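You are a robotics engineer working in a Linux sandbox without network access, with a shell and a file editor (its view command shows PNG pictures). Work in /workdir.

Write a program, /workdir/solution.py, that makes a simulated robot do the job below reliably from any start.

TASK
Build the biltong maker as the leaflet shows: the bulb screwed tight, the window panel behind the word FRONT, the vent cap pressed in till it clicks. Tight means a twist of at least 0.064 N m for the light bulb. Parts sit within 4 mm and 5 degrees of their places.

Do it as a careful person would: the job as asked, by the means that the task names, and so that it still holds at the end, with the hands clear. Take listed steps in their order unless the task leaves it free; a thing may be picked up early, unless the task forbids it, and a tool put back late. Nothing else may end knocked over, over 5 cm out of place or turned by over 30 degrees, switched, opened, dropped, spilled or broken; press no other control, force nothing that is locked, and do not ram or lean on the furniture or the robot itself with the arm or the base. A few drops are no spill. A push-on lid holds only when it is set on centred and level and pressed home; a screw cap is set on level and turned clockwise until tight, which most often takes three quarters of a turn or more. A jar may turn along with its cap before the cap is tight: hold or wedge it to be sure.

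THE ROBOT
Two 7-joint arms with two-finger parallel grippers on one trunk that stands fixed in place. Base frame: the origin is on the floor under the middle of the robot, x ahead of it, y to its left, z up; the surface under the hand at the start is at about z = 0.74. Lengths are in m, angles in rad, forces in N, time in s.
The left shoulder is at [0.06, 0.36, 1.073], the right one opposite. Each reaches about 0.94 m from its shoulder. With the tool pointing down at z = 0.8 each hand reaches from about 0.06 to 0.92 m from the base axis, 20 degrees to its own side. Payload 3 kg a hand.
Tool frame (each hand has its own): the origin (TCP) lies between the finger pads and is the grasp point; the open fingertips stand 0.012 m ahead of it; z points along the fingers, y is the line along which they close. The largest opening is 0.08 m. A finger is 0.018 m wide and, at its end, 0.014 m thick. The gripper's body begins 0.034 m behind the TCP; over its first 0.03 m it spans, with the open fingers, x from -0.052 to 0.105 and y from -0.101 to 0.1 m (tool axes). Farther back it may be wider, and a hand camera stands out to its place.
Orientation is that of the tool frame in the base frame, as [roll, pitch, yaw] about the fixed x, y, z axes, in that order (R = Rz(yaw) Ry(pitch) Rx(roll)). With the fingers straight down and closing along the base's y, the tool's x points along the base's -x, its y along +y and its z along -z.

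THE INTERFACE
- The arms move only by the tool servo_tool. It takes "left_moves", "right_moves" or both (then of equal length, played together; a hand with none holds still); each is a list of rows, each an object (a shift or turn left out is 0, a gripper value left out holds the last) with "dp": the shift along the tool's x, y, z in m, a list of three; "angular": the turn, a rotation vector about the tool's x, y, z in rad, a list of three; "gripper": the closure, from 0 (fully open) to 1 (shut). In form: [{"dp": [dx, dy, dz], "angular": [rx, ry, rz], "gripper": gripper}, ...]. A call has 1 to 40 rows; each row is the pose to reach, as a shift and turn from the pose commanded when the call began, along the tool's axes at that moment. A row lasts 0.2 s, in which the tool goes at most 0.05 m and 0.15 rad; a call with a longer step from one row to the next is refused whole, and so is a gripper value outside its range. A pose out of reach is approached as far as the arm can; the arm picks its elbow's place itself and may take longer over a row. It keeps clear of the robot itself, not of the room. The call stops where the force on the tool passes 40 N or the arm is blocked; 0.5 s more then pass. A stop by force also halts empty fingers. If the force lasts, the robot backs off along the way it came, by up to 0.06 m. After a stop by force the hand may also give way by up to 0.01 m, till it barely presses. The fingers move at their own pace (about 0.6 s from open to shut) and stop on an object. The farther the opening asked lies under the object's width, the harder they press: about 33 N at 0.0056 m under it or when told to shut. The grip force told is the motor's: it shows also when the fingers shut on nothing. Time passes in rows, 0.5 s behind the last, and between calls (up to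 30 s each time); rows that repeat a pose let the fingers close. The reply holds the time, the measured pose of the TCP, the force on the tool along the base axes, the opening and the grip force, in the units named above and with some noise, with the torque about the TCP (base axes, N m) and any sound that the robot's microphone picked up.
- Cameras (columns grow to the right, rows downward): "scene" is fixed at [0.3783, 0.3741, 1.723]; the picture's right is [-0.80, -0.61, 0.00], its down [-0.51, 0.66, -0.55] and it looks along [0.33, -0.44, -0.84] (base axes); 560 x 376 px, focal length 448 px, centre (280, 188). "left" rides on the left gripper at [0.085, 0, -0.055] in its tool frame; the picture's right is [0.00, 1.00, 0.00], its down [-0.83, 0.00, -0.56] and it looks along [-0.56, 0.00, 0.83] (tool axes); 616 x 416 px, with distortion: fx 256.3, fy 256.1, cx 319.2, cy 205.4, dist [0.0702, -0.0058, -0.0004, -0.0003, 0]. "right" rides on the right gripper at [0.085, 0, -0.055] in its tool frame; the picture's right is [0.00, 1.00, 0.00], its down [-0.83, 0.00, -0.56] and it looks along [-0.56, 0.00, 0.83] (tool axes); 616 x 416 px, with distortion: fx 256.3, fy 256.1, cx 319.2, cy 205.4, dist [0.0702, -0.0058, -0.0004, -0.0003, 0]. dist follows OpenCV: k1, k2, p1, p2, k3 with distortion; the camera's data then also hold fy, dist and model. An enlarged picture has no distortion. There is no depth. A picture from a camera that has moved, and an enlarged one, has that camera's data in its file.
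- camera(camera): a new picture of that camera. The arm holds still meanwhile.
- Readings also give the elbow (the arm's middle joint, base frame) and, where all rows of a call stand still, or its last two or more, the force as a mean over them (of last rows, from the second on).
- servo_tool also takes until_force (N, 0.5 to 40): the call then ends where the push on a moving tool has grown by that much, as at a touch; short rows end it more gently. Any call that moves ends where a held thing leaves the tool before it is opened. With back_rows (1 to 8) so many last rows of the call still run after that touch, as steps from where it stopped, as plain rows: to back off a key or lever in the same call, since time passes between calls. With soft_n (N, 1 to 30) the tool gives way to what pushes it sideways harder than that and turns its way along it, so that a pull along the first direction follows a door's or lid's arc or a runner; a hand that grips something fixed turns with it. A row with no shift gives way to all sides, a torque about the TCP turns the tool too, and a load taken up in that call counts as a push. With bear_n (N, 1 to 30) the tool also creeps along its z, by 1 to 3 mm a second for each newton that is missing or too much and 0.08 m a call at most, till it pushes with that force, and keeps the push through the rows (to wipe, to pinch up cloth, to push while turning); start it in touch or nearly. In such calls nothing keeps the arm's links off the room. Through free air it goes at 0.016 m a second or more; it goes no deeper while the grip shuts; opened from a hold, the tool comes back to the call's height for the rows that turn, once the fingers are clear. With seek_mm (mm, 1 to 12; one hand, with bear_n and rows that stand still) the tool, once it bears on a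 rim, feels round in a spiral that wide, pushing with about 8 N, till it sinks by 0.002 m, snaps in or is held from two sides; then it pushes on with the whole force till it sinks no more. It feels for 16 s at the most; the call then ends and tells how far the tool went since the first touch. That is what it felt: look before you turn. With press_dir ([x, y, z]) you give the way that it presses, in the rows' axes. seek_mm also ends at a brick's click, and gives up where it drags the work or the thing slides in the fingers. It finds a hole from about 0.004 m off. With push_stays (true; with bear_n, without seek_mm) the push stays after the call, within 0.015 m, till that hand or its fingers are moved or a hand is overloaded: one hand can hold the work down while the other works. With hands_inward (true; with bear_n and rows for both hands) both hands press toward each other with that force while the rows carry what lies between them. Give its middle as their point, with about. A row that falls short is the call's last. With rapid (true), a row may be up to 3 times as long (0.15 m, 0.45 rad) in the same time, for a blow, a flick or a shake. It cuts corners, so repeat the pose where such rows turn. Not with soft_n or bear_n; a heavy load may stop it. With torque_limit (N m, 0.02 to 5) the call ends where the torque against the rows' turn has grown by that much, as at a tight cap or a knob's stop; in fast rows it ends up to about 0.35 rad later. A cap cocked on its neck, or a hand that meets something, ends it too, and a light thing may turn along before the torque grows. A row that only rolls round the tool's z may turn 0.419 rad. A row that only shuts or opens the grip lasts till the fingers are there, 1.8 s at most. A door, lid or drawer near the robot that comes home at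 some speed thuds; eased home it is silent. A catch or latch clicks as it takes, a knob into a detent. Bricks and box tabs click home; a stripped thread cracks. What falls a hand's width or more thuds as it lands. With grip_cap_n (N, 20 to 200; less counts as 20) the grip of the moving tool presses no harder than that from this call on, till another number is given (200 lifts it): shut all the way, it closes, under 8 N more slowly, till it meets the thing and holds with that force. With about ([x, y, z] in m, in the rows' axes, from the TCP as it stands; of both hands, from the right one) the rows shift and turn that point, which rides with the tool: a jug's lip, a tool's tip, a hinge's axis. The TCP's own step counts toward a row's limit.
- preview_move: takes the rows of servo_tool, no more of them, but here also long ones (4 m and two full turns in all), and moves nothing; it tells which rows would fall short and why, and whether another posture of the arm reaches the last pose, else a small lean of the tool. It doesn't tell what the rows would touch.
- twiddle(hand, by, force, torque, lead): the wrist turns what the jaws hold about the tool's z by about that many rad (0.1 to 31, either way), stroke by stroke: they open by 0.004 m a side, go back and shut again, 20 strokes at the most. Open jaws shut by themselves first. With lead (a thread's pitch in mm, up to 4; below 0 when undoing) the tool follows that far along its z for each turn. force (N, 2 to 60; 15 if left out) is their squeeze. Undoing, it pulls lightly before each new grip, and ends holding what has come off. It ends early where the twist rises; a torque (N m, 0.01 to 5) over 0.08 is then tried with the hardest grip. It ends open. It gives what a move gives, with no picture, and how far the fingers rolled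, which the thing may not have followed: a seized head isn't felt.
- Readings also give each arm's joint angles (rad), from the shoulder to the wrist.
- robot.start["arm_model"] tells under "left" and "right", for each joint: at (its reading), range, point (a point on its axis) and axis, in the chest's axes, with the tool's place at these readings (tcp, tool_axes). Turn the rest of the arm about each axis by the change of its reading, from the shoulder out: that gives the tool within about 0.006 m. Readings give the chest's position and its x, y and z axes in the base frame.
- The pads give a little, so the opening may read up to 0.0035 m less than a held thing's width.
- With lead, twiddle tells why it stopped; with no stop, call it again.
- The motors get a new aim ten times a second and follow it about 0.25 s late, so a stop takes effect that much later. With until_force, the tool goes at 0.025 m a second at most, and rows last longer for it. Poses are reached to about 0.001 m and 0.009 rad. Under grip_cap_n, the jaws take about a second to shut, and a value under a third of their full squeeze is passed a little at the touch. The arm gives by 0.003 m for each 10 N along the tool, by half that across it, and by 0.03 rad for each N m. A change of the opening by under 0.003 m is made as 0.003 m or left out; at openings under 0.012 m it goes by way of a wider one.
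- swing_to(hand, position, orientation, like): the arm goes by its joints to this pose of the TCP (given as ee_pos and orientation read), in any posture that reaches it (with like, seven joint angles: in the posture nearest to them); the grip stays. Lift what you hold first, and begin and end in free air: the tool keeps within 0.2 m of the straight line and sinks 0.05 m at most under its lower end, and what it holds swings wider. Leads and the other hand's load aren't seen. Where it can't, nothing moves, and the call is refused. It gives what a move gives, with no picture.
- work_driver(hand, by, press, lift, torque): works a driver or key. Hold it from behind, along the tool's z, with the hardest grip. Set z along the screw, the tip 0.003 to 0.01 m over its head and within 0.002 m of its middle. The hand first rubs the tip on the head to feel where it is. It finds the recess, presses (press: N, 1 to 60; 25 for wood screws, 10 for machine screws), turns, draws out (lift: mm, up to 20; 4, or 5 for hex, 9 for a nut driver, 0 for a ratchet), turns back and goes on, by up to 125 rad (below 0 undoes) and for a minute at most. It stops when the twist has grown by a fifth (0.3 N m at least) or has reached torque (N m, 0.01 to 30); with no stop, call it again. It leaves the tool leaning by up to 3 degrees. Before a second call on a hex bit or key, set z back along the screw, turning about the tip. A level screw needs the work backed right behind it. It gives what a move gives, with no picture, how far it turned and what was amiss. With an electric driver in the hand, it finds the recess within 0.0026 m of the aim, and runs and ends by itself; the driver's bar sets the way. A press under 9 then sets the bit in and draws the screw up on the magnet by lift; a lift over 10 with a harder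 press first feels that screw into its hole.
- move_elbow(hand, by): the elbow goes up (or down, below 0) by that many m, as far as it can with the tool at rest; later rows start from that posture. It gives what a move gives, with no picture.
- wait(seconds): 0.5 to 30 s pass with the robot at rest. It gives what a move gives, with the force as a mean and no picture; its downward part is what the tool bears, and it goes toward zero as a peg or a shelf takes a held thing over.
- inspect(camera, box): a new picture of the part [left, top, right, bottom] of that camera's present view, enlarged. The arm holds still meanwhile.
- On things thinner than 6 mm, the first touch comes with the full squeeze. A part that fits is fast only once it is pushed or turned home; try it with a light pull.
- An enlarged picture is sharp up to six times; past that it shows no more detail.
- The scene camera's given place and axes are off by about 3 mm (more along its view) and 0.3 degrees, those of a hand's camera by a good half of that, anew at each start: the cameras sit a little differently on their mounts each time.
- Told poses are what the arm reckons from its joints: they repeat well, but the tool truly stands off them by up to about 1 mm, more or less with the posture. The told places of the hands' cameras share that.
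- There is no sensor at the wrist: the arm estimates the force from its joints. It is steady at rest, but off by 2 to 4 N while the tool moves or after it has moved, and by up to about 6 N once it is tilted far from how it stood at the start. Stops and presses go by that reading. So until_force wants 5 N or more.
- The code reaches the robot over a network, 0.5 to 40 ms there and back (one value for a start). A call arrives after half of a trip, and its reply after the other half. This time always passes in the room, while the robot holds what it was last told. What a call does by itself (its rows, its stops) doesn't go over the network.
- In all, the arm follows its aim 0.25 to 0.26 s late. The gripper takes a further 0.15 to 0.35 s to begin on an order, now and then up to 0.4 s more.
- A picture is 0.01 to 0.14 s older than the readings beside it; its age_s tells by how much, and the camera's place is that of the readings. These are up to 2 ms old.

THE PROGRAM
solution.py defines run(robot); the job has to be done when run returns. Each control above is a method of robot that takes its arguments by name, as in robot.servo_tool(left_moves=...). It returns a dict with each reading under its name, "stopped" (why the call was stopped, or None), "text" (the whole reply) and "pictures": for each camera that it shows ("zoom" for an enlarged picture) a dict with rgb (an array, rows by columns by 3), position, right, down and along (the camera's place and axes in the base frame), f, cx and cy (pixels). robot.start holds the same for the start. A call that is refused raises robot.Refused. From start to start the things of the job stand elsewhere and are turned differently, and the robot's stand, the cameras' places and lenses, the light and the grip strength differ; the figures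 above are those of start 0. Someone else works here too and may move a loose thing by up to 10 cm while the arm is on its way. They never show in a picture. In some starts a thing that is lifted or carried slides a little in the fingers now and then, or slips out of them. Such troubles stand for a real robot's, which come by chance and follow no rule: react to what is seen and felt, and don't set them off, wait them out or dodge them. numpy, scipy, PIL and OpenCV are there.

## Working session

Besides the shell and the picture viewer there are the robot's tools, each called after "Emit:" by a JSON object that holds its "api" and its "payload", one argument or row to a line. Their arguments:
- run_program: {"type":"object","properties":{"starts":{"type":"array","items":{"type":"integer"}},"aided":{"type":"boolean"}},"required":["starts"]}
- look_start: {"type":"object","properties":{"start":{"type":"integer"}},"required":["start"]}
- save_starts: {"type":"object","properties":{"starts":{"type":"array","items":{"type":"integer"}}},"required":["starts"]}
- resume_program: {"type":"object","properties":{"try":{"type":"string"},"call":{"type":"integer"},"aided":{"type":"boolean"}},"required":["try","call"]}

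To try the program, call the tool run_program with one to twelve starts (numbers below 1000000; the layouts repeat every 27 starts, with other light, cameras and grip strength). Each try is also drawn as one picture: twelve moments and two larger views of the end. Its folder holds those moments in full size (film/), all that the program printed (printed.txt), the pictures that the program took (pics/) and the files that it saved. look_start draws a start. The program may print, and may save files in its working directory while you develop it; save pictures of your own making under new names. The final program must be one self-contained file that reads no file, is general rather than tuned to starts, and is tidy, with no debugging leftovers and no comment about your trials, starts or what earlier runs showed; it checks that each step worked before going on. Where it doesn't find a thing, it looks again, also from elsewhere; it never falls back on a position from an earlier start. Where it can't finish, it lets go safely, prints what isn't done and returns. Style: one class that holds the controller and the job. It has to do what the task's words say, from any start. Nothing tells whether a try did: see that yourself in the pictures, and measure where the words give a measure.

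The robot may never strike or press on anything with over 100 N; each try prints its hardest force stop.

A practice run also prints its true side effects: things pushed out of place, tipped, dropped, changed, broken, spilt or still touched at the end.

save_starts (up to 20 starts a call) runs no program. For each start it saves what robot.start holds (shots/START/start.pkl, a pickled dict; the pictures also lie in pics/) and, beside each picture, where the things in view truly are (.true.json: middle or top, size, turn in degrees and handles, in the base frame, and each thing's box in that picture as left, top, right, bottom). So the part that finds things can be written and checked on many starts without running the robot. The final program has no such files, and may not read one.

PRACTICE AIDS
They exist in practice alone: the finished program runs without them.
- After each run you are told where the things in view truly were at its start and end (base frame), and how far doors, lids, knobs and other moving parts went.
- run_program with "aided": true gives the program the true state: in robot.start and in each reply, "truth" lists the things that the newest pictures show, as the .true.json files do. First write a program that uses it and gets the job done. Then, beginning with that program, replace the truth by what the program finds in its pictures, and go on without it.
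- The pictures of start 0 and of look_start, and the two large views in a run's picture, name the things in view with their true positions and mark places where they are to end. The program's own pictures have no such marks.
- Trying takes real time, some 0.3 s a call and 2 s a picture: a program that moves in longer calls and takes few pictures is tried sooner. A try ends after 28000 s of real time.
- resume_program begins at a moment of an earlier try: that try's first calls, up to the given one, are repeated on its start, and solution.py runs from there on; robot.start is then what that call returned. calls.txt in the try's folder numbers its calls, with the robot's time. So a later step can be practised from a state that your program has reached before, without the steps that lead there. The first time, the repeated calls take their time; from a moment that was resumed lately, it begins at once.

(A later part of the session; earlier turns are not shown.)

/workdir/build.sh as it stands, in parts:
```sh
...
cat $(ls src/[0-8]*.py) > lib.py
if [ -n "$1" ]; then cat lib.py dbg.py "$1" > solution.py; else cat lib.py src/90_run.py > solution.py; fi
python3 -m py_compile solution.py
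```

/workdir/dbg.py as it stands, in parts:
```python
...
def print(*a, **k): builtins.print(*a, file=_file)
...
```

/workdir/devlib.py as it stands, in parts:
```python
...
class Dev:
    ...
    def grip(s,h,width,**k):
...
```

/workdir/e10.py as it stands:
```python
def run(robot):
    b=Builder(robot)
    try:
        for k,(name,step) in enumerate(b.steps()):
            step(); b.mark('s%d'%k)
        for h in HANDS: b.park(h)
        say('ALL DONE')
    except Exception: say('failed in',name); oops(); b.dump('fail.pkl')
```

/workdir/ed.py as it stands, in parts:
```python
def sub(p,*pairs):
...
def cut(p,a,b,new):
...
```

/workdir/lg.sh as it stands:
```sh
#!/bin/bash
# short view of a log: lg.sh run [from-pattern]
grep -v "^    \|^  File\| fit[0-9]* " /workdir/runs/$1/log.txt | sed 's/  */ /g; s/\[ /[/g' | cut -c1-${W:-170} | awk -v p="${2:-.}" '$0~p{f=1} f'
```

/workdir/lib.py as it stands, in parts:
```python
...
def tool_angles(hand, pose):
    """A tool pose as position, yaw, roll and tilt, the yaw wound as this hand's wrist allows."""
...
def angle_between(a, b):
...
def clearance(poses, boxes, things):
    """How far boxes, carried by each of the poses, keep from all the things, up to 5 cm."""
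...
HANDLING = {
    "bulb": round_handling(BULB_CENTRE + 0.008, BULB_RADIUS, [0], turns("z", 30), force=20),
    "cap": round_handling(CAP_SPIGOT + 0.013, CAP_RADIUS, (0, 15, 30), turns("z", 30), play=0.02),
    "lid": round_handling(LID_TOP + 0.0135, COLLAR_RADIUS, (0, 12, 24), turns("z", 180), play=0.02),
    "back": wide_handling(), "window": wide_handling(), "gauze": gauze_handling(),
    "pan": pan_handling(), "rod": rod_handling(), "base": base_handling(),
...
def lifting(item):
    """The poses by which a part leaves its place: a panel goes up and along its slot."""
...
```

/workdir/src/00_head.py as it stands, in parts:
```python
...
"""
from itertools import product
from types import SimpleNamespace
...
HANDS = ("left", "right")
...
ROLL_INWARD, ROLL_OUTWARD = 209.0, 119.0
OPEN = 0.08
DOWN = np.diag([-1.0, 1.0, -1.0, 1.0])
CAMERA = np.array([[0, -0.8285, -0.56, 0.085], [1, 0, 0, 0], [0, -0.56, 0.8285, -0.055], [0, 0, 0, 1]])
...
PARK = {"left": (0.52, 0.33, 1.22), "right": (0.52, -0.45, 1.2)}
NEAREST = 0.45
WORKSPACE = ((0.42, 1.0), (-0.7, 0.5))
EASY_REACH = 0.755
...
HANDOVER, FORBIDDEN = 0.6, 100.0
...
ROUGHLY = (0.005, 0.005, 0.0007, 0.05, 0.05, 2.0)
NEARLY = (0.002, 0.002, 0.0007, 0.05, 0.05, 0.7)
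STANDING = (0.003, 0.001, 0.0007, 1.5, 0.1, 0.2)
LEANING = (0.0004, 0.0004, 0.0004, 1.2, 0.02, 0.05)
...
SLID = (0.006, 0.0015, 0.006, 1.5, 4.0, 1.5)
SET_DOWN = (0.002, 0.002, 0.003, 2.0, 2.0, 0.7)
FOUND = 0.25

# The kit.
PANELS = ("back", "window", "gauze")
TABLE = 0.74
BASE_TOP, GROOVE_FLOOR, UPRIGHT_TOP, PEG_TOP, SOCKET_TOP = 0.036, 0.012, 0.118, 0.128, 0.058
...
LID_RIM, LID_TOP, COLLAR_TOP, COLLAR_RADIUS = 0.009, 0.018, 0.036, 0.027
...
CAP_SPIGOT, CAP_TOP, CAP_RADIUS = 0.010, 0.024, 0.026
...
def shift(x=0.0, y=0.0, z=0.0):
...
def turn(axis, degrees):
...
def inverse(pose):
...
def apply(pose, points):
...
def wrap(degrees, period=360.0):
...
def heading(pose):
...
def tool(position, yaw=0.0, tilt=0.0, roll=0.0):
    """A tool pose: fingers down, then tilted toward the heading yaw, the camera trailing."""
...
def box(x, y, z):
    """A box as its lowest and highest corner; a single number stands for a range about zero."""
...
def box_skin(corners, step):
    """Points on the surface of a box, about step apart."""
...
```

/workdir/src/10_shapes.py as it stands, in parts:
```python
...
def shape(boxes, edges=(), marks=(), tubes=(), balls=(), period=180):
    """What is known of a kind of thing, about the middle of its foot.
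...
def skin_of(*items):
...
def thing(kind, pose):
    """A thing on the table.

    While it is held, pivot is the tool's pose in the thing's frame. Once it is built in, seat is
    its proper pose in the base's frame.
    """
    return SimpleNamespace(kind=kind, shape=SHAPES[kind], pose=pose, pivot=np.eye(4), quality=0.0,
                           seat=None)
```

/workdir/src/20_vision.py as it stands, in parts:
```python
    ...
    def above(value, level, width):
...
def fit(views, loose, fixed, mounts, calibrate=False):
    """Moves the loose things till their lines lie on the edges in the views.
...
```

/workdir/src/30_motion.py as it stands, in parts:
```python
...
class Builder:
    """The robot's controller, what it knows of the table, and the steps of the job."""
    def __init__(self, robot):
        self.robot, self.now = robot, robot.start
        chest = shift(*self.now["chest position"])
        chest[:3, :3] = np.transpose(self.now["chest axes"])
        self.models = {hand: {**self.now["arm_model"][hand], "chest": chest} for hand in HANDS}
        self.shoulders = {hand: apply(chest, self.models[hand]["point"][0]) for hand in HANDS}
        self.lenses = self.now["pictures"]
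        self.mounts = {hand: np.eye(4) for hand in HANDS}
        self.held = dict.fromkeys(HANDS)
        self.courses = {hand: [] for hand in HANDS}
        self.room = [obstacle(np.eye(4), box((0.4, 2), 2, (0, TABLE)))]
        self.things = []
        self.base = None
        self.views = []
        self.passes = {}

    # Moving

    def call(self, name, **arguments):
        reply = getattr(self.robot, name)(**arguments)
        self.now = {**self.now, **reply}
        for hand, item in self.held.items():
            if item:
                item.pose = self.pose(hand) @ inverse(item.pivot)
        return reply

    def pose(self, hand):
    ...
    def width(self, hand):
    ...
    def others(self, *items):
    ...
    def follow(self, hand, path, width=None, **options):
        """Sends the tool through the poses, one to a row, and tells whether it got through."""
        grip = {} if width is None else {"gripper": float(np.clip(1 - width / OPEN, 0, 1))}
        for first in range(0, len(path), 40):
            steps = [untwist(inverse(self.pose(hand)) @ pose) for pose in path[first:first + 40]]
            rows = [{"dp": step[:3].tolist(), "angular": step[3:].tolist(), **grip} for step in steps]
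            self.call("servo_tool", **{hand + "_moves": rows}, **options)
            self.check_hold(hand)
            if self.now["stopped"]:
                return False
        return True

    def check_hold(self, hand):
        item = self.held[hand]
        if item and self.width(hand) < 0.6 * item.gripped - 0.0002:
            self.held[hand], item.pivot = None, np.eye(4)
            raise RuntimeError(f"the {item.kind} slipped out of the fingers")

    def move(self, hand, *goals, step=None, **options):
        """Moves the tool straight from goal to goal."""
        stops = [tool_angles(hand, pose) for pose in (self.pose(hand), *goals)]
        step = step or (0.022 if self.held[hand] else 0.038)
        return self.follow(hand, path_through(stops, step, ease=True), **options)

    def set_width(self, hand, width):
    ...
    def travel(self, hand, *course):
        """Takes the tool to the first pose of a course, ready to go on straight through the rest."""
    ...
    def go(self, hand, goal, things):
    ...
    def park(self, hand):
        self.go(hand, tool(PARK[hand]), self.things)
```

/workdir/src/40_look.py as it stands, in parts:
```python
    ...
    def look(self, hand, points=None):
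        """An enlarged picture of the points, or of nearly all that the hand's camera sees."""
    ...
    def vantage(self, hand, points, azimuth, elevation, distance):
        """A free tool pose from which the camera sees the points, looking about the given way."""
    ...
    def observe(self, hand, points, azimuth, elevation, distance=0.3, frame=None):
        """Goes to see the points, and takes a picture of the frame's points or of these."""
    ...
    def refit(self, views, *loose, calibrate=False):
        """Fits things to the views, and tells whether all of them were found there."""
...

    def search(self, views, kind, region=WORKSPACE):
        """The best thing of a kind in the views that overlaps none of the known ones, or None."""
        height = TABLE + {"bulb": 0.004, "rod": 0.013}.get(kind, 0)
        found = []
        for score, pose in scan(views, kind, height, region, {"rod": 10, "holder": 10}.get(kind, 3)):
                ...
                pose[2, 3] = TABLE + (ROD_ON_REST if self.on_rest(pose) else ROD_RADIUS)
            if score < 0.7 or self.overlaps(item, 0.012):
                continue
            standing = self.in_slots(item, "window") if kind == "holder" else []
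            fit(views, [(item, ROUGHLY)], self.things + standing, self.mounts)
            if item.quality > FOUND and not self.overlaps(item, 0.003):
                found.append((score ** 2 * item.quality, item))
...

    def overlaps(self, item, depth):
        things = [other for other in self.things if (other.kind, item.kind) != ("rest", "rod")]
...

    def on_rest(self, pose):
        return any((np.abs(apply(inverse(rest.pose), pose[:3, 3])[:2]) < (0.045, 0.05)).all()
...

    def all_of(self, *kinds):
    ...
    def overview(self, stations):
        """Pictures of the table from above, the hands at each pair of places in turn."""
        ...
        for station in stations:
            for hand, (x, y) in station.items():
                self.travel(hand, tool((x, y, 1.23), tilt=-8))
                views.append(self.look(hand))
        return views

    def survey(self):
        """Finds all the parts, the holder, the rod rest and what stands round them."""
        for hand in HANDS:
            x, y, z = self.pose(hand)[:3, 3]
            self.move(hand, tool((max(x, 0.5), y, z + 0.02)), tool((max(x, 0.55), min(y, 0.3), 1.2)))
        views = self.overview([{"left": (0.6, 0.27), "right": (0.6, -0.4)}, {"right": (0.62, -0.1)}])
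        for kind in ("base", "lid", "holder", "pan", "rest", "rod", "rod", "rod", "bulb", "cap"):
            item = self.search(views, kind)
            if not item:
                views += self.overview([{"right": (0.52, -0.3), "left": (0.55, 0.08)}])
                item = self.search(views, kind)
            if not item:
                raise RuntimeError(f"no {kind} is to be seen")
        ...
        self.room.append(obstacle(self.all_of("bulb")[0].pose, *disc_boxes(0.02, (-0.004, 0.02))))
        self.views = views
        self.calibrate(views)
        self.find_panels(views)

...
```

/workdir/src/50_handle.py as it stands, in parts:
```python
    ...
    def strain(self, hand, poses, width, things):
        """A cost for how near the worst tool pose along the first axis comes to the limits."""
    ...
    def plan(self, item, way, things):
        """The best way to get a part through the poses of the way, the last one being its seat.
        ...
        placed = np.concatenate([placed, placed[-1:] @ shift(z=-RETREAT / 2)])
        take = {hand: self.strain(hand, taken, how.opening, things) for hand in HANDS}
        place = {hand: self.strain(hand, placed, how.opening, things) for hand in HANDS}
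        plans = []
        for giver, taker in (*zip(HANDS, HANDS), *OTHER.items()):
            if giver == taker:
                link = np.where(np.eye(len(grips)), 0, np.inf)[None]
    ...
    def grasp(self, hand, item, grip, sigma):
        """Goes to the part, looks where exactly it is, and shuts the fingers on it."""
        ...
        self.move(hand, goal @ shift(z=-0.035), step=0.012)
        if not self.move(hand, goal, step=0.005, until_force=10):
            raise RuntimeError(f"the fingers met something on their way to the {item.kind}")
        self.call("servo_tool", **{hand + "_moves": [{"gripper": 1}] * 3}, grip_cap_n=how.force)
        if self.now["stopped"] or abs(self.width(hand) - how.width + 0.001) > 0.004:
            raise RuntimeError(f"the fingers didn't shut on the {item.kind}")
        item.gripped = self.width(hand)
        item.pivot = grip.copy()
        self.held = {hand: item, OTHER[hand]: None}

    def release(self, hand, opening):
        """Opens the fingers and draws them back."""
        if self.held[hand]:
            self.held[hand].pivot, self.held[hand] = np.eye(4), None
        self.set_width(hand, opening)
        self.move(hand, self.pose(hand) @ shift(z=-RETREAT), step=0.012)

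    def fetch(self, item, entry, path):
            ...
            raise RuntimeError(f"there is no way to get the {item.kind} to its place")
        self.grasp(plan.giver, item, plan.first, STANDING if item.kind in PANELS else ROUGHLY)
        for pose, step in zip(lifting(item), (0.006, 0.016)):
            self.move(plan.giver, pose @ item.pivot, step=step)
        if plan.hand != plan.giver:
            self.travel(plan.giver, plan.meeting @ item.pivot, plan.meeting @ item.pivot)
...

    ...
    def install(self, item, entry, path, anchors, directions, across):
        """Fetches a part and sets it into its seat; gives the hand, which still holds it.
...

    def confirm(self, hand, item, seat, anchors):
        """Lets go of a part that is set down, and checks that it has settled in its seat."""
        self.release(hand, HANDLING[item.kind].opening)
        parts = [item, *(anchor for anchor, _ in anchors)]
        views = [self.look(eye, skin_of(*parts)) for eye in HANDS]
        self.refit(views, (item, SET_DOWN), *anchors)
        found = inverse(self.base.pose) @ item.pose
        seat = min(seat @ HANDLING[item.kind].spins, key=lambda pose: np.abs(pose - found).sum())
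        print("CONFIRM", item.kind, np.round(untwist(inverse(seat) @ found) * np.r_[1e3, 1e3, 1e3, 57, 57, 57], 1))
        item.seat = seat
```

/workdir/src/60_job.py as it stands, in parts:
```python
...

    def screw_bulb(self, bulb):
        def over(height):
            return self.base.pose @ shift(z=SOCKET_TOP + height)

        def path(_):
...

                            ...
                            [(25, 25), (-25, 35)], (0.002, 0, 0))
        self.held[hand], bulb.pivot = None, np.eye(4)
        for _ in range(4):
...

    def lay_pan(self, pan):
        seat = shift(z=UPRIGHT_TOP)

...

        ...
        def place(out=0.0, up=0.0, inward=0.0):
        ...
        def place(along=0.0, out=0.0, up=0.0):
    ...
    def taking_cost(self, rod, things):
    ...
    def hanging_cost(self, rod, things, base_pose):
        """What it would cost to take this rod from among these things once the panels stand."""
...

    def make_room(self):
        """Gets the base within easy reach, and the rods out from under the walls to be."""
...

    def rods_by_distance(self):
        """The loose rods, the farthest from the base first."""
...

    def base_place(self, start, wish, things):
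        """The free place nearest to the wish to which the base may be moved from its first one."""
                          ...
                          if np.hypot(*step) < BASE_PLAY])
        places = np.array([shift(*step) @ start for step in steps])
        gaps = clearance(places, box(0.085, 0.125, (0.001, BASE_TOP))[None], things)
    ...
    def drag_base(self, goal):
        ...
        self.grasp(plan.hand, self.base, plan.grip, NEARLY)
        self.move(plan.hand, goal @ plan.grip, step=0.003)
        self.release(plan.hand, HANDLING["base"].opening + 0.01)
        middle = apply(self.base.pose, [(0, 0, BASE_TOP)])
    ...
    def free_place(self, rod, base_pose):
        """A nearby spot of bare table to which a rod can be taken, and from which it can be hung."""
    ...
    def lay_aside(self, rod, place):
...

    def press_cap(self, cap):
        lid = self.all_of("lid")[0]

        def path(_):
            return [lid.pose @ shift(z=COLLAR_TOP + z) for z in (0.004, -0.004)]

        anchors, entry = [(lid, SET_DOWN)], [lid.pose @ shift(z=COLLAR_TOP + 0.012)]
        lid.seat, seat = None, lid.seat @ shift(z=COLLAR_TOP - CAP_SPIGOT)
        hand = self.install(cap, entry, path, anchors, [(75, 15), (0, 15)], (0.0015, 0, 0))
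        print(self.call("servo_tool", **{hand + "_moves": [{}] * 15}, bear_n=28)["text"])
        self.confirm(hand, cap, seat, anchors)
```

```bash
cd /workdir; ./lg.sh 030_start27 "==== s7" | grep -v swing; ./lg.sh 030_start40 "==== s10" | grep -v swing; grep "STOP\|CONF\|lack" runs/030_start40/log.txt | cut -c1-200; sed -n '/==== s10/,$p' runs/030_start40/log.txt | grep -i "click\|sound\|bear\|fit" | cut -c1-250
```

```text
==== s7 call 231 t=584
PLAN rod cost 0.36 right [0, 0, 8, -90, 0, 0] spin 180 cpu 3.0
 [232] t=591 go right [0.6 -0.62 0.82 -0. 0. -0. ] elbow y -0.44 sw -5 cpu 0.1
 [240] t=608 go left [0.52 0.33 1.22 0. 0. -0. ] elbow y 0.36 sw 0 cpu 0.2
 [241] servo_tool right: STOP=stopped in row 4 (right hand): the held thing left the tool; the commanded F=[0.0, 1.4, 0.2] w=0.0 []
failed in the first rod
Traceback (most recent call last):
RuntimeError: the rod slipped out of the fingers

==== s10 call 286 t=710
PLAN lid cost 0.20 right [0, 0, 33, 0, 0, 12] spin 0 cpu 0.3
 [288] t=718 go right [0.79 -0.38 0.84 -26.56 -0. 12.01] elbow y -0.32 sw -12 cpu 0.3
 [296] t=733 go left [0.52 0.33 1.22 0. 0. -0. ] elbow y 0.36 sw 0 cpu 0.1
 [298] t=740 go right [0.75 -0.07 1.06 0.2 -0.05 12.06] elbow y -0.28 sw 4 cpu 0.3
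 [301] t=746 go left [0.65 0.1 1.1 -60. 0. 53. ] elbow y 0.32 sw 1 cpu 0.1
 [303] t=748 go left [0.48 0.04 1.1 -55. 0. 53. ] elbow y 0.36 sw 1 cpu 0.1
 [306] insert -> True [0.7 0.2 -0.8]mm [-0.04 -0.38 -0.05]deg
CONFIRM lid [0.2 0.7 -1.3 -0. 0.3 -0.2]
==== s11 call 310 t=761
PLAN cap cost 0.02 right [0, 0, 23, 0, 0, 0] spin 0 cpu 0.7
 [312] t=766 go right [0.59 -0.23 0.83 0.02 -0. -0. ] elbow y -0.32 sw 2 cpu 0.2
 [320] t=783 go right [0.75 -0.07 1.05 -0.13 -0.07 -0.19] elbow y -0.27 sw 7 cpu 0.7
 [323] t=788 go left [0.7 0.11 1.09 -75. 0. 53. ] elbow y 0.31 sw 3 cpu 0.1
 [325] t=790 go left [0.5 0.02 1.15 -55. 0. 41. ] elbow y 0.36 sw 2 cpu 0.1
 [328] insert -> True [0.2 0.1 -3. ]mm [-0.16 -0.28 0.31]deg
 [329] servo_tool right: STOP=None F=[-3.1, -2.1, 28.5] w=0.0505 ['heard: snap']
t: 797.4
left_ee_pos: [0.4975, 0.0244, 1.1461]
left_orientation: [-3.138, 0.719, 2.185]
left_contact_force: [4.0, -4.0, -2.2]
left_mean force: [4.02, -3.99, -2.16]
left_wrist_torque: [0.49, 0.18, -0.07]
left_width: 0.032
left_finger_force: 0.0
left_joint angles: [0.564, -0.283, 0.098, 2.421, 0.644, 0.374, -0.82]
left_elbow: [0.0478, 0.3578, 1.399]
right_ee_pos: [0.7463, -0.0689, 1.0257]
right_orientation: [3.137, 0.026, -3.138]
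right_contact_force: [-3.1, -2.1, 28.5]
right_mean force: [-3.73, -3.17, 24.06]
right_wrist_torque: [0.0, 0.06, -0.11]
right_width: 0.0505
right_finger_force: 24.9
right_joint angles: [0.279, 0.682, 0.183, 1.204, -0.127, 1.239, 0.457]
right_elbow: [0.308, -0.2729, 1.2671]
right joints allow a turn about the tool's z of: [1.745, -4.363]
chest position: [-0.0006, 0.0, 1.073]
chest axes: [[1.0, 0.0, 0.0007], [0.0, 1.0, 0.0], [-0.0007, 0.0, 1.0]]
heard: snap
CONFIRM cap [2. 0.6 -1.6 0.1 0.3 0.1]
==== s12 call 333 t=801
 [334] t=805 go left [0.52 0.33 1.22 0. 0. -0. ] elbow y 0.35 sw 2 cpu 0.1
 [335] t=808 go right [0.52 -0.45 1.2 0. 0. -0. ] elbow y -0.36 sw 1 cpu 0.1
ALL DONE
   [73] servo_tool right: STOP=stopped in row 9 (right hand): the force on the tool changed by as much as  F=[-0.5, 0.0, 1.2] w=0.043 []
   [74] twiddle right: STOP=None F=[-1.1, -0.7, 0.4] w=0.065 ['fingers rolled: 17.279', 'strokes: 7']
   [75] twiddle right: STOP=the twist at the wrist rose to the torque asked for F=[-1.0, 1.0, 0.6] w=0.066 ['fingers rolled: 1.728', 'strokes: 3', 'stopped: the twist at the wrist rose to the torque a
   [95] servo_tool right: STOP=stopped in row 27 (right hand): the force on the tool changed by as much as F=[-0.9, -0.2, 0.1] w=0.0027 []
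CONFIRM pan [-0.  -0.2 -2.   0.6 -1.1  0.4]
   [129] servo_tool right: STOP=stopped in row 28 (right hand): the force on the tool changed by as much as F=[-2.3, 0.2, -0.8] w=0.009 []
CONFIRM back [-0.6  0.6 -1.4  0.3  0.3  0.2]
CONFIRM window [-0.5  0.2 -1.2  0.  -0.  -0.1]
CONFIRM gauze [-1.6 -1.4 -0.3 -0.5  0.   0. ]
CONFIRM gauze [ 0.5 -0.2 -0.7 -0.2  0.3 -0.1]
CONFIRM rod [ 0.7  1.3 -0.   0.1 -0.  -0.1]
CONFIRM rod [-0.6 -1.4 -0.4  0.1 -0.1 -0.1]
CONFIRM rod [-0.1  1.3 -0.2  0.   0.  -0.1]
CONFIRM lid [ 0.2  0.7 -1.3 -0.   0.3 -0.2]
   [329] servo_tool right: STOP=None F=[-3.1, -2.1, 28.5] w=0.0505 ['heard: snap']
CONFIRM cap [ 2.   0.6 -1.6  0.1  0.3  0.1]
  [290] fit33 lid [ 0.8014 -0.386   0.7398] ypr [-26.57  -0.01  -0.  ] q 0.53 moved [-1.6  1.2 -0.1]mm [ 0.   -0.   -0.02]deg
  [304] fit34 lid [ 0.7454 -0.0704  1.0275] ypr [-0.26 -0.33 -0.2 ] q 0.43 moved [-0.1 -0.3 -0.1]mm [-0.11 -0.13 -0.28]deg
  [304] fit34 base [ 0.7453 -0.0703  0.7402] ypr [ 0.15 -0.06 -0.05] q 0.42 moved [-0.2  0.2 -0. ]mm [ 0.   -0.   -0.04]deg
  [304] fit34 gauze [ 0.7455 -0.1781  0.7523] ypr [ 0.15 -0.06  0.02] q 0.26 moved [-0.2  0.2 -0. ]mm [ 0.13 -0.   -0.04]deg
  [304] fit34 window [ 0.6775 -0.0705  0.7521] ypr [-89.85  -0.05  -0.11] q 0.44 moved [-0.3 -0.2 -0. ]mm [ 0.04  0.   -0.04]deg
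  [304] fit34 gauze [0.745  0.0374 0.7521] ypr [-179.85    0.06    0.19] q 0.42 moved [ 0.1 -0.2 -0. ]mm [ 0.12  0.   -0.04]deg
  [304] fit34 back [ 0.813  -0.0701  0.7523] ypr [-89.85  -0.05   0.51] q 0.57 moved [-0.2 -0.2 -0. ]mm [ 0.31  0.   -0.04]deg
  [310] fit35 lid [ 0.7449 -0.0691  0.9768] ypr [-0.13  0.19 -0.07] q 0.41 moved [-0.8  0.8 -0.6]mm [ 0.02  0.63 -0.24]deg
  [310] fit35 base [ 0.745  -0.07    0.7401] ypr [ 0.07 -0.06 -0.05] q 0.42 moved [-0.2  0.3 -0.1]mm [ 0.   -0.   -0.09]deg
  [310] fit35 gauze [ 0.7451 -0.1777  0.7522] ypr [ 0.07 -0.06  0.1 ] q 0.00 moved [-0.4  0.3 -0.1]mm [ 0.08 -0.   -0.09]deg
  [310] fit35 window [ 0.6773 -0.0701  0.752 ] ypr [-89.93  -0.05  -0.38] q 0.40 moved [-0.4 -0.2 -0.1]mm [-0.27  0.   -0.09]deg
  [310] fit35 gauze [0.7449 0.0378 0.752 ] ypr [-179.93    0.06    0.15] q 0.30 moved [ 0.1 -0.3 -0.1]mm [-0.04  0.   -0.09]deg
  [310] fit35 back [ 0.8128 -0.0699  0.7522] ypr [-89.93  -0.05   0.87] q 0.62 moved [-0.2 -0.2 -0.1]mm [ 0.37 -0.   -0.09]deg
  [313] fit36 cap [ 0.5854 -0.2233  0.7399] ypr [ 0.08  0.   -0.  ] q 0.44 moved [-0.2  3.5 -0.2]mm [-0.    0.    0.06]deg
  [326] fit37 cap [ 0.7446 -0.0691  1.0249] ypr [-0.21  0.15 -0.02] q 0.37 moved [-1.  -0.1  0.1]mm [-0.22  0.33 -0.01]deg
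  [326] fit37 lid [ 0.7443 -0.0694  0.9765] ypr [ 0.   -0.08  0.03] q 0.39 moved [-0.7 -0.4 -0.3]mm [ 0.1  -0.27  0.13]deg
  [333] fit38 cap [ 0.7467 -0.0692  1.0025] ypr [0.2  0.21 0.06] q 0.55 moved [ 0.8 -0.3 -0.3]mm [0.02 1.37 0.  ]deg
  [333] fit38 lid [ 0.7463 -0.0692  0.9766] ypr [ 0.02 -0.2  -0.13] q 0.43 moved [2.1 0.2 0.1]mm [-0.16 -0.12  0.02]deg
```

View /workdir/runs/030_start40/film.png

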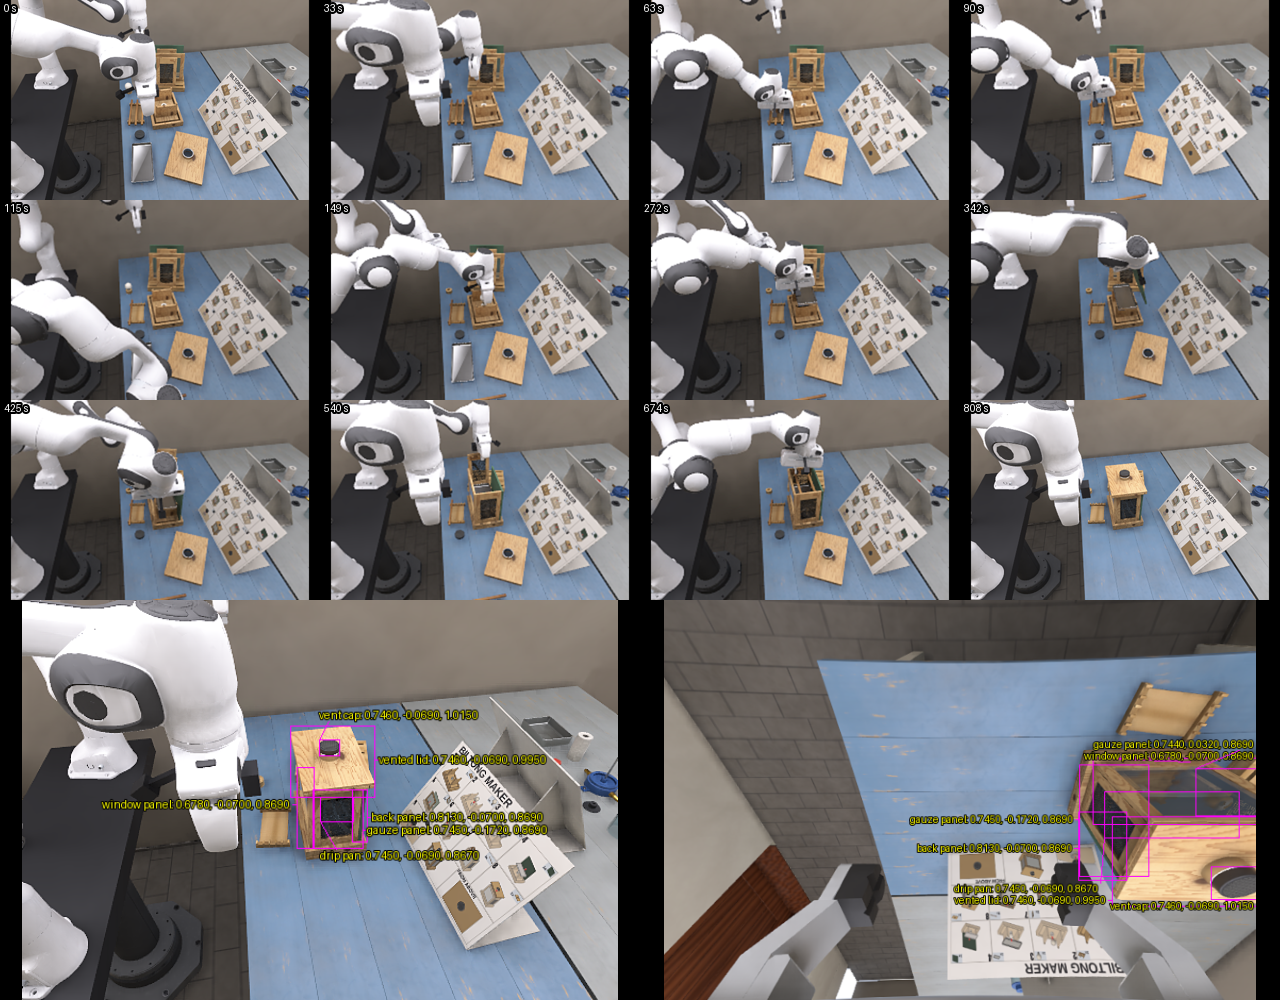

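```bash
cd /workdir && cp -r src w/src_030 && python3 - <<'E'
from ed import *
# --- state and slips
sub('src/10_shapes.py',('''    While it is held, pivot is the tool's pose in the thing's frame. Once it is built in, seat is
    its proper pose in the base's frame.
''','''    While it is held, pivot is the tool's pose in the thing's frame and home is where it was taken
    from. Once it is built in, seat is its proper pose in the base's frame.
'''),("""                           seat=None)""","""                           home=pose, seat=None)"""))
sub('src/30_motion.py',
("""        for hand, item in self.held.items():
            if item:
                item.pose = self.pose(hand) @ inverse(item.pivot)
        return reply
""","""        self.sounds += [line for line in reply["text"].splitlines() if line.startswith("heard")]
        for hand, item in self.held.items():
            if item:
                item.pose = self.pose(hand) @ inverse(item.pivot)
                if self.width(hand) < 0.6 * item.gripped - 0.0002:
                    self.forget_hold(hand)
                    raise RuntimeError(f"the {item.kind} slipped out of the fingers")
        return reply

    def forget_hold(self, hand):
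        if self.held[hand]:
            self.held[hand].pivot, self.held[hand] = np.eye(4), None

    def hand_with(self, item):
        return next((hand for hand in HANDS if self.held[hand] is item), None)
"""),
("""            self.check_hold(hand)
""",""),
("""        self.passes = {}
""","""        self.passes = {}
        self.sounds = []
"""))
cut('src/30_motion.py','    def check_hold(','    def move(','')
sub('src/30_motion.py',("""        self.go(hand, tool(PARK[hand]), self.things)""","""        self.go(hand, tool(PARK[hand]), self.others(self.held[hand]))"""))

# --- looking again
sub('src/40_look.py',
("""    def search(self, views, kind, region=WORKSPACE):
        \"\"\"The best thing of a kind in the views that overlaps none of the known ones, or None.\"\"\"
""","""    def search(self, views, kind, things, region=WORKSPACE):
        \"\"\"The best thing of a kind in the views that overlaps none of these things, or None.\"\"\"
"""),
("if score < 0.7 or self.overlaps(item, 0.012):","if score < 0.7 or overlaps(item, things, 0.012):"),
("fit(views, [(item, ROUGHLY)], self.things + standing, self.mounts)","fit(views, [(item, ROUGHLY)], things + standing, self.mounts)"),
("if item.quality > FOUND and not self.overlaps(item, 0.003):","if item.quality > FOUND and not overlaps(item, things, 0.003):"),
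("""            for hand, (x, y) in station.items():
                self.travel(hand, tool((x, y, 1.23), tilt=-8))
                views.append(self.look(hand))
""","""            for hand, (x, y) in station.items():
                if not self.held[hand]:
                    self.travel(hand, tool((x, y, 1.23), tilt=-8))
                    views.append(self.look(hand))
"""),
("""        for hand in HANDS:
            x, y, z = self.pose(hand)[:3, 3]
            self.move(hand, tool((max(x, 0.5), y, z + 0.02)), tool((max(x, 0.55), min(y, 0.3), 1.2)))
        views = self.overview([{"left": (0.6, 0.27), "right": (0.6, -0.4)}, {"right": (0.62, -0.1)}])
""","""        self.things, self.room = [], self.room[:1]
        views = self.overview(STATIONS)
"""),
("""            item = self.search(views, kind)
            if not item:
                views += self.overview([{"right": (0.52, -0.3), "left": (0.55, 0.08)}])
                item = self.search(views, kind)
""","""            item = self.search(views, kind, self.things)
            if not item:
                views += self.overview(MORE_STATIONS)
                item = self.search(views, kind, self.things)
"""),
("""    def survey(self):""",'''    def rise(self):
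        """Takes both hands up from where they start, to see the table from above."""
        for hand in HANDS:
            x, y, z = self.pose(hand)[:3, 3]
            self.move(hand, tool((max(x, 0.5), y, z + 0.02)), tool((max(x, 0.55), min(y, 0.3), 1.2)))

    def survey(self):'''),
("""        self.views = views
""","""        self.views, self.base_start = views, self.base.pose
"""))
cut('src/40_look.py','    def overlaps(','    def on_rest(','')
open('src/20_vision.py','a').write('''

def overlaps(item, things, depth):
    """Whether a thing reaches this deep into one of the others; a rod may lie in its rest."""
    things = [other for other in things if {other.kind, item.kind} != {"rest", "rod"}]
    depth = min(depth, np.ptp(item.shape.skin, axis=0).min() / 3)
    return clearance(item.pose[None], item.shape.boxes, things)[0] < -depth
''')
sub('src/00_head.py',("NEAREST = 0.45\n",'''STATIONS = ({"left": (0.6, 0.27), "right": (0.6, -0.4)}, {"right": (0.62, -0.1)})
MORE_STATIONS = ({"right": (0.52, -0.3), "left": (0.55, 0.08)},)
NEAREST = 0.45
'''),("from itertools","from functools import partial\nfrom itertools"))
open('src/40_look.py','a').write('''
    def look_round(self, item, directions):
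        """Pictures of a thing from these directions, each by the free hand that gets there best."""
        views, points = [], skin_of(item)
        for azimuth, elevation in directions:
            cost, hand = min((self.vantage(hand, points, azimuth, elevation, 0.35)[1], hand)
                             for hand in HANDS if not self.held[hand])
            if cost < FORBIDDEN:
                frame = apply(shift(*item.pose[:3, 3]), box_skin(box(0.12, 0.12, 0), 1))
                views.append(self.observe(hand, points, azimuth, elevation, 0.35, np.vstack([points, frame])))
        return views

    def find_again(self, part):
        """Looks over the table anew, for this part above all, and follows what has been moved."""
        views = self.overview(STATIONS)
        if part and not self.hand_with(part):
            below = thing(part.kind, shift(z=part.home[2, 3] - part.pose[2, 3]) @ part.pose)
            views += self.look_round(below, [(0, 75), (0, 45)])
        for item in self.all_of("base", "holder", "lid", "pan", "rest", "rod", "bulb", "cap", *PANELS):
            if item.seat is None and not self.hand_with(item) and item is not part:
                self.follow_up(item, views)
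        if part and not self.hand_with(part) and not self.follow_up(part, views):
            if not self.follow_up(part, views + self.overview(MORE_STATIONS)):
                raise RuntimeError(f"the {part.kind} is nowhere to be seen")

    def follow_up(self, item, views):
        """Finds a thing where it was, or else wherever it fits better, and tells whether it did."""
        riders = [other for other in self.things if self.rides_on(other, item)]
        things = self.others(item, *riders)
        options = [thing(item.kind, pose) for pose in (item.pose, item.home)]
        for option in options:
            fit(views, [(option, SLID if item.kind in PANELS else ROUGHLY)], things + riders, self.mounts)
        if item.kind not in PANELS:
            options.append(self.search(views, item.kind, things))
        best = max(filter(None, options), key=lambda option: option.quality)
        if best.quality < FOUND:
            return False
        if best.quality > options[0].quality + 0.03 or item.kind in PANELS:
            if item.shape.period == 180 and abs(wrap(heading(best.pose) - heading(item.pose))) > 90:
                best.pose = best.pose @ turn("z", 180)
            for rider in riders:
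                rider.pose = rider.home = best.pose @ inverse(item.pose) @ rider.pose
            item.pose = item.home = best.pose
        return True

    def rides_on(self, item, carrier):
        """Whether a thing goes along when the base or the holder is moved."""
        if carrier.kind == "holder":
            inside = np.abs(apply(inverse(carrier.pose), item.pose[:3, 3])) < (0.1, 0.1, 0.02)
            return item.kind in PANELS and inside.all()
        return carrier.kind == "base" and item.seat is not None
''')

# --- handling
sub('src/50_handle.py',
("""        take = {hand: self.strain(hand, taken, how.opening, things) for hand in HANDS}
""","""        take = {hand: self.strain(hand, taken, how.opening, things) for hand in HANDS}
        if self.hand_with(item):
            take = {hand: np.full(len(grips), np.inf) for hand in HANDS}
            take[self.hand_with(item)][np.abs(grips - item.pivot).sum((1, 2)).argmin()] = 0
"""),
("""        if not self.move(hand, goal, step=0.005, until_force=10):
            raise RuntimeError(f"the fingers met something on their way to the {item.kind}")
        self.call("servo_tool", **{hand + "_moves": [{"gripper": 1}] * 3}, grip_cap_n=how.force)
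        if self.now["stopped"] or abs(self.width(hand) - how.width + 0.001) > 0.004:
            raise RuntimeError(f"the fingers didn't shut on the {item.kind}")
        item.gripped = self.width(hand)
        item.pivot = grip.copy()
""","""        if self.move(hand, goal, step=0.005, until_force=10):
            self.call("servo_tool", **{hand + "_moves": [{"gripper": 1}] * 3}, grip_cap_n=how.force)
        if self.now["stopped"] or abs(self.width(hand) - how.width + 0.001) > 0.004:
            self.release(hand, how.opening)
            raise RuntimeError(f"the fingers didn't get round the {item.kind}")
        if not self.hand_with(item):
            item.home = item.pose
        item.gripped, item.pivot = self.width(hand), grip.copy()
"""),
("""        if self.held[hand]:
            self.held[hand].pivot, self.held[hand] = np.eye(4), None
        self.set_width(hand, opening)
""","""        self.forget_hold(hand)
        self.set_width(hand, opening)
"""),
("""        self.grasp(plan.giver, item, plan.first, STANDING if item.kind in PANELS else ROUGHLY)
        for pose, step in zip(lifting(item), (0.006, 0.016)):
            self.move(plan.giver, pose @ item.pivot, step=step)
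""","""        if not self.hand_with(item):
            self.grasp(plan.giver, item, plan.first, STANDING if item.kind in PANELS else ROUGHLY)
            for pose, step in zip(lifting(item), (0.006, 0.016)):
                self.move(plan.giver, pose @ item.pivot, step=step)
"""))
cut('src/50_handle.py','    def confirm(',None,'''    def confirm(self, hand, item, seat, anchors):
        """Lets go of a part that is set down, and checks that it has settled in its seat."""
        self.release(hand, HANDLING[item.kind].opening)
        parts = [item, *(anchor for anchor, _ in anchors)]
        views = [self.look(eye, skin_of(*parts)) for eye in HANDS]
        if not self.seated(item, seat, anchors, views):
            views += self.look_round(item, [(30, 50), (-30, 50)])
            if not self.seated(item, seat, anchors, views):
                raise RuntimeError(f"the {item.kind} has not settled in its seat")

    def seated(self, item, seat, anchors, views):
        """Whether the views show a part in its seat; if so, it counts as built in from now on."""
        self.refit(views, (item, SET_DOWN), *anchors)
        found = inverse(self.base.pose) @ item.pose
        seat = min(seat @ HANDLING[item.kind].spins, key=lambda pose: np.abs(pose - found).sum())
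        middle = item.shape.skin.mean(0)
        off = np.linalg.norm(apply(found, middle) - apply(seat, middle))
        axes = [2] if item.shape.period == 0 else [1] if item.kind == "rod" else [0, 2]
        askew = angle_between(found[:3, axes].T, seat[:3, axes].T).max()
        if item.quality > FOUND and off < SEATED_SHIFT and askew < SEATED_TURN:
            item.seat = seat
        return item.seat is not None

    def put_back(self, hand):
        """Sets the held part down where it was taken from, or on what it meets above that place."""
        item = self.held[hand]
        way = np.array([*lifting(thing(item.kind, item.home))[::-1], item.home]) @ item.pivot
        self.travel(hand, *way)
        self.move(hand, *way[1:], step=0.005, until_force=6)
        self.release(hand, HANDLING[item.kind].opening)
''')
sub('src/00_head.py',("FOUND = 0.25\n","FOUND = 0.25\nSEATED_SHIFT, SEATED_TURN = 0.004, 4.0\nATTEMPTS = 5\n"))

# --- the job
cut('src/60_job.py','        self.held[hand], bulb.pivot','    def lay_pan(','''        self.forget_hold(hand)
        tight = any("torque" in (self.call("twiddle", hand=hand, by=25, torque=0.18, lead=2.8)["stopped"] or "")
                    for _ in range(4))
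        bulb.pose = self.base.pose @ seat
        self.confirm(hand, bulb, seat, self.anchors())
        if not tight:
            bulb.seat = None
            raise RuntimeError("the bulb has not come tight")

''')
sub('src/60_job.py',("""    def screw_bulb(self, bulb):
""","""    def screw_bulb(self, bulb):
        seat = shift(z=SOCKET_TOP - 0.019)

"""))
cut('src/60_job.py','    def make_room(','    def rods_by_distance(','''    def clear_base(self):
        """Draws the base back if a rod lies so close by it that the fingers can't get round that."""
        rods = self.all_of("rod")
        if max(self.taking_cost(rod, self.others(*rods)) for rod in rods) >= FORBIDDEN:
            self.drag_base(self.base_place(self.base_start[:3, 3] + (0.025, 0, 0), self.others(self.base)))

    def work_place(self):
        """Where the base is to stand: where it is, unless that is hard to reach."""
        if self.base.pose[0, 3] < EASY_REACH + 0.01:
            return self.base.pose
        return self.base_place((EASY_REACH, *self.base.pose[1:3, 3]), self.others(self.base, *self.all_of("rod")))

    def make_room(self, rod):
        """Lays a rod aside if the hand couldn't get at it once the panels stand."""
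        rods, goal = self.rods_by_distance(), self.work_place()
        taken_before = rods[:[other is rod for other in rods].index(True) + 1]
        if self.hand_with(rod) or self.hanging_cost(rod, self.others(self.base, *taken_before), goal) > 1.2:
            self.lay_aside(rod, self.free_place(rod, goal))

    def draw_base_near(self):
        if np.linalg.norm(self.work_place() - self.base.pose) > 0.005:
            self.drag_base(self.work_place())

''')
sub('src/60_job.py',("def base_place(self, start, wish, things):","def base_place(self, wish, things):"),("shift(*step) @ start for","shift(*step) @ self.base_start for"),
("""        self.move(plan.hand, goal @ plan.grip, step=0.003)
""","""        self.move(plan.hand, goal @ plan.grip, step=0.003, until_force=15)
"""))
cut('src/60_job.py','    def press_cap(',None,'''    def press_cap(self, cap):
        lid = self.all_of("lid")[0]
        lid_seat, collar = lid.seat, shift(z=COLLAR_TOP)

        def path(_):
            return [lid.pose @ collar @ shift(z=height) for height in (0.004, -0.004)]

        def clicked():
            return any("snap" in sound or "click" in sound for sound in self.sounds)

        entry, anchors = [lid.pose @ collar @ shift(z=0.012)], [(self.base, NEARLY), (lid, LEANING)]
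        self.sounds = []
        hand = self.install(cap, entry, path, anchors, [(75, 15), (0, 15)], (0.0015, 0, 0))
        self.call("servo_tool", **{hand + "_moves": [{}] * 15}, bear_n=28)
        if not clicked():
            self.release(hand, HANDLING["cap"].opening)
            self.set_width(hand, 0)
            top = apply(lid.pose @ collar, (0, 0, CAP_TOP + FINGERTIP))
            fingers = tool(top, tool_angles(hand, self.pose(hand))[3])
            self.move(hand, shift(z=0.01) @ fingers, step=0.01)
            self.move(hand, shift(z=-CAP_SPIGOT) @ fingers, step=0.004, until_force=6)
            self.call("servo_tool", **{hand + "_moves": [{}] * 15}, bear_n=30)
            self.move(hand, shift(z=0.01) @ self.pose(hand), step=0.005)
        self.confirm(hand, cap, lid_seat @ collar @ shift(z=-CAP_SPIGOT), anchors)
        if not clicked():
            cap.seat = None
            raise RuntimeError("the cap has not clicked")
''')
sub('src/00_head.py',("OPEN = 0.08\n","OPEN, FINGERTIP = 0.08, 0.012\n"))
open('src/70_steps.py','w').write('''
    def loose(self, kind):
        return next(item for item in self.all_of(kind) if item.seat is None)

    def steps(self):
        """The steps of the job in the leaflet's order, each with the part that it moves."""
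        yield self.survey, None
        yield self.clear_base, None
        for rod in self.rods_by_distance():
            yield self.make_room, rod
        yield self.draw_base_near, None
        yield self.screw_bulb, self.loose("bulb")
        yield self.lay_pan, self.loose("pan")
        for kind in ("back", "window"):
            yield self.stand_wide, self.loose(kind)
        for end in (-1, 1):
            yield partial(self.stand_gauze, end=end), self.loose("gauze")
        for notch in (1, -1, 0):
            yield partial(self.hang_rod, notch=notch), self.rods_by_distance()[0]
        yield self.put_lid, self.loose("lid")
        yield self.press_cap, self.loose("cap")

    def succeeds(self, action, *arguments):
        try:
            action(*arguments)
        except (RuntimeError, self.robot.Refused) as trouble:
            print(f"Trouble: {trouble}.")
            return False
        return True

    def attempt(self, step, part):
        """Does a step, looking the table over anew after each mishap; tells whether it got done."""
        for count in range(ATTEMPTS):
            if count and step != self.survey and not self.succeeds(self.find_again, part):
                continue
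            if self.succeeds(step, *([part] if part else [])):
                return True
        return False

    def build(self):
        self.rise()
        all(self.attempt(step, part) for step, part in self.steps())
        self.finish()

    def finish(self):
        """Lets go of whatever is still held, takes the hands away and tells how the job stands."""
        for hand in HANDS:
            if self.held[hand] and not self.succeeds(self.put_back, hand) and self.held[hand]:
                self.succeeds(self.set_down, hand)
        for hand in HANDS:
            self.succeeds(self.park, hand)
        left = [kind for kind, count in PARTS.items()
                if sum(item.seat is not None for item in self.all_of(kind)) < count]
        print(f"Not done: {', '.join(left)}." if left else "The biltong maker is built.")
''')
open('src/50_handle.py','a').write('''
    def set_down(self, hand):
        """Lowers the held part till it bears on whatever is below, and lets go."""
        item = self.held[hand]
        self.move(hand, shift(z=TABLE - skin_of(item)[:, 2].min()) @ self.pose(hand), step=0.005, until_force=6)
        self.release(hand, HANDLING[item.kind].opening)
''')
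sub('src/00_head.py',('PANELS = (','PARTS = {"bulb": 1, "pan": 1, "back": 1, "window": 1, "gauze": 2, "rod": 3, "lid": 1, "cap": 1}\nPANELS = ('))
sub('src/30_motion.py',("        self.base = None\n","        self.base = self.base_start = None\n"))
open('src/90_run.py','w').write('''

def run(robot):
    Builder(robot).build()
''')
E
cat build.sh
```

```text
#!/bin/bash
# ./build.sh [experiment.py]  -> solution.py ; also lib.py (without run) for offline tests
cd /workdir
cat $(ls src/[0-8]*.py) > lib.py
if [ -n "$1" ]; then cat lib.py dbg.py "$1" > solution.py; else cat lib.py src/90_run.py > solution.py; fi
python3 -m py_compile solution.py
```

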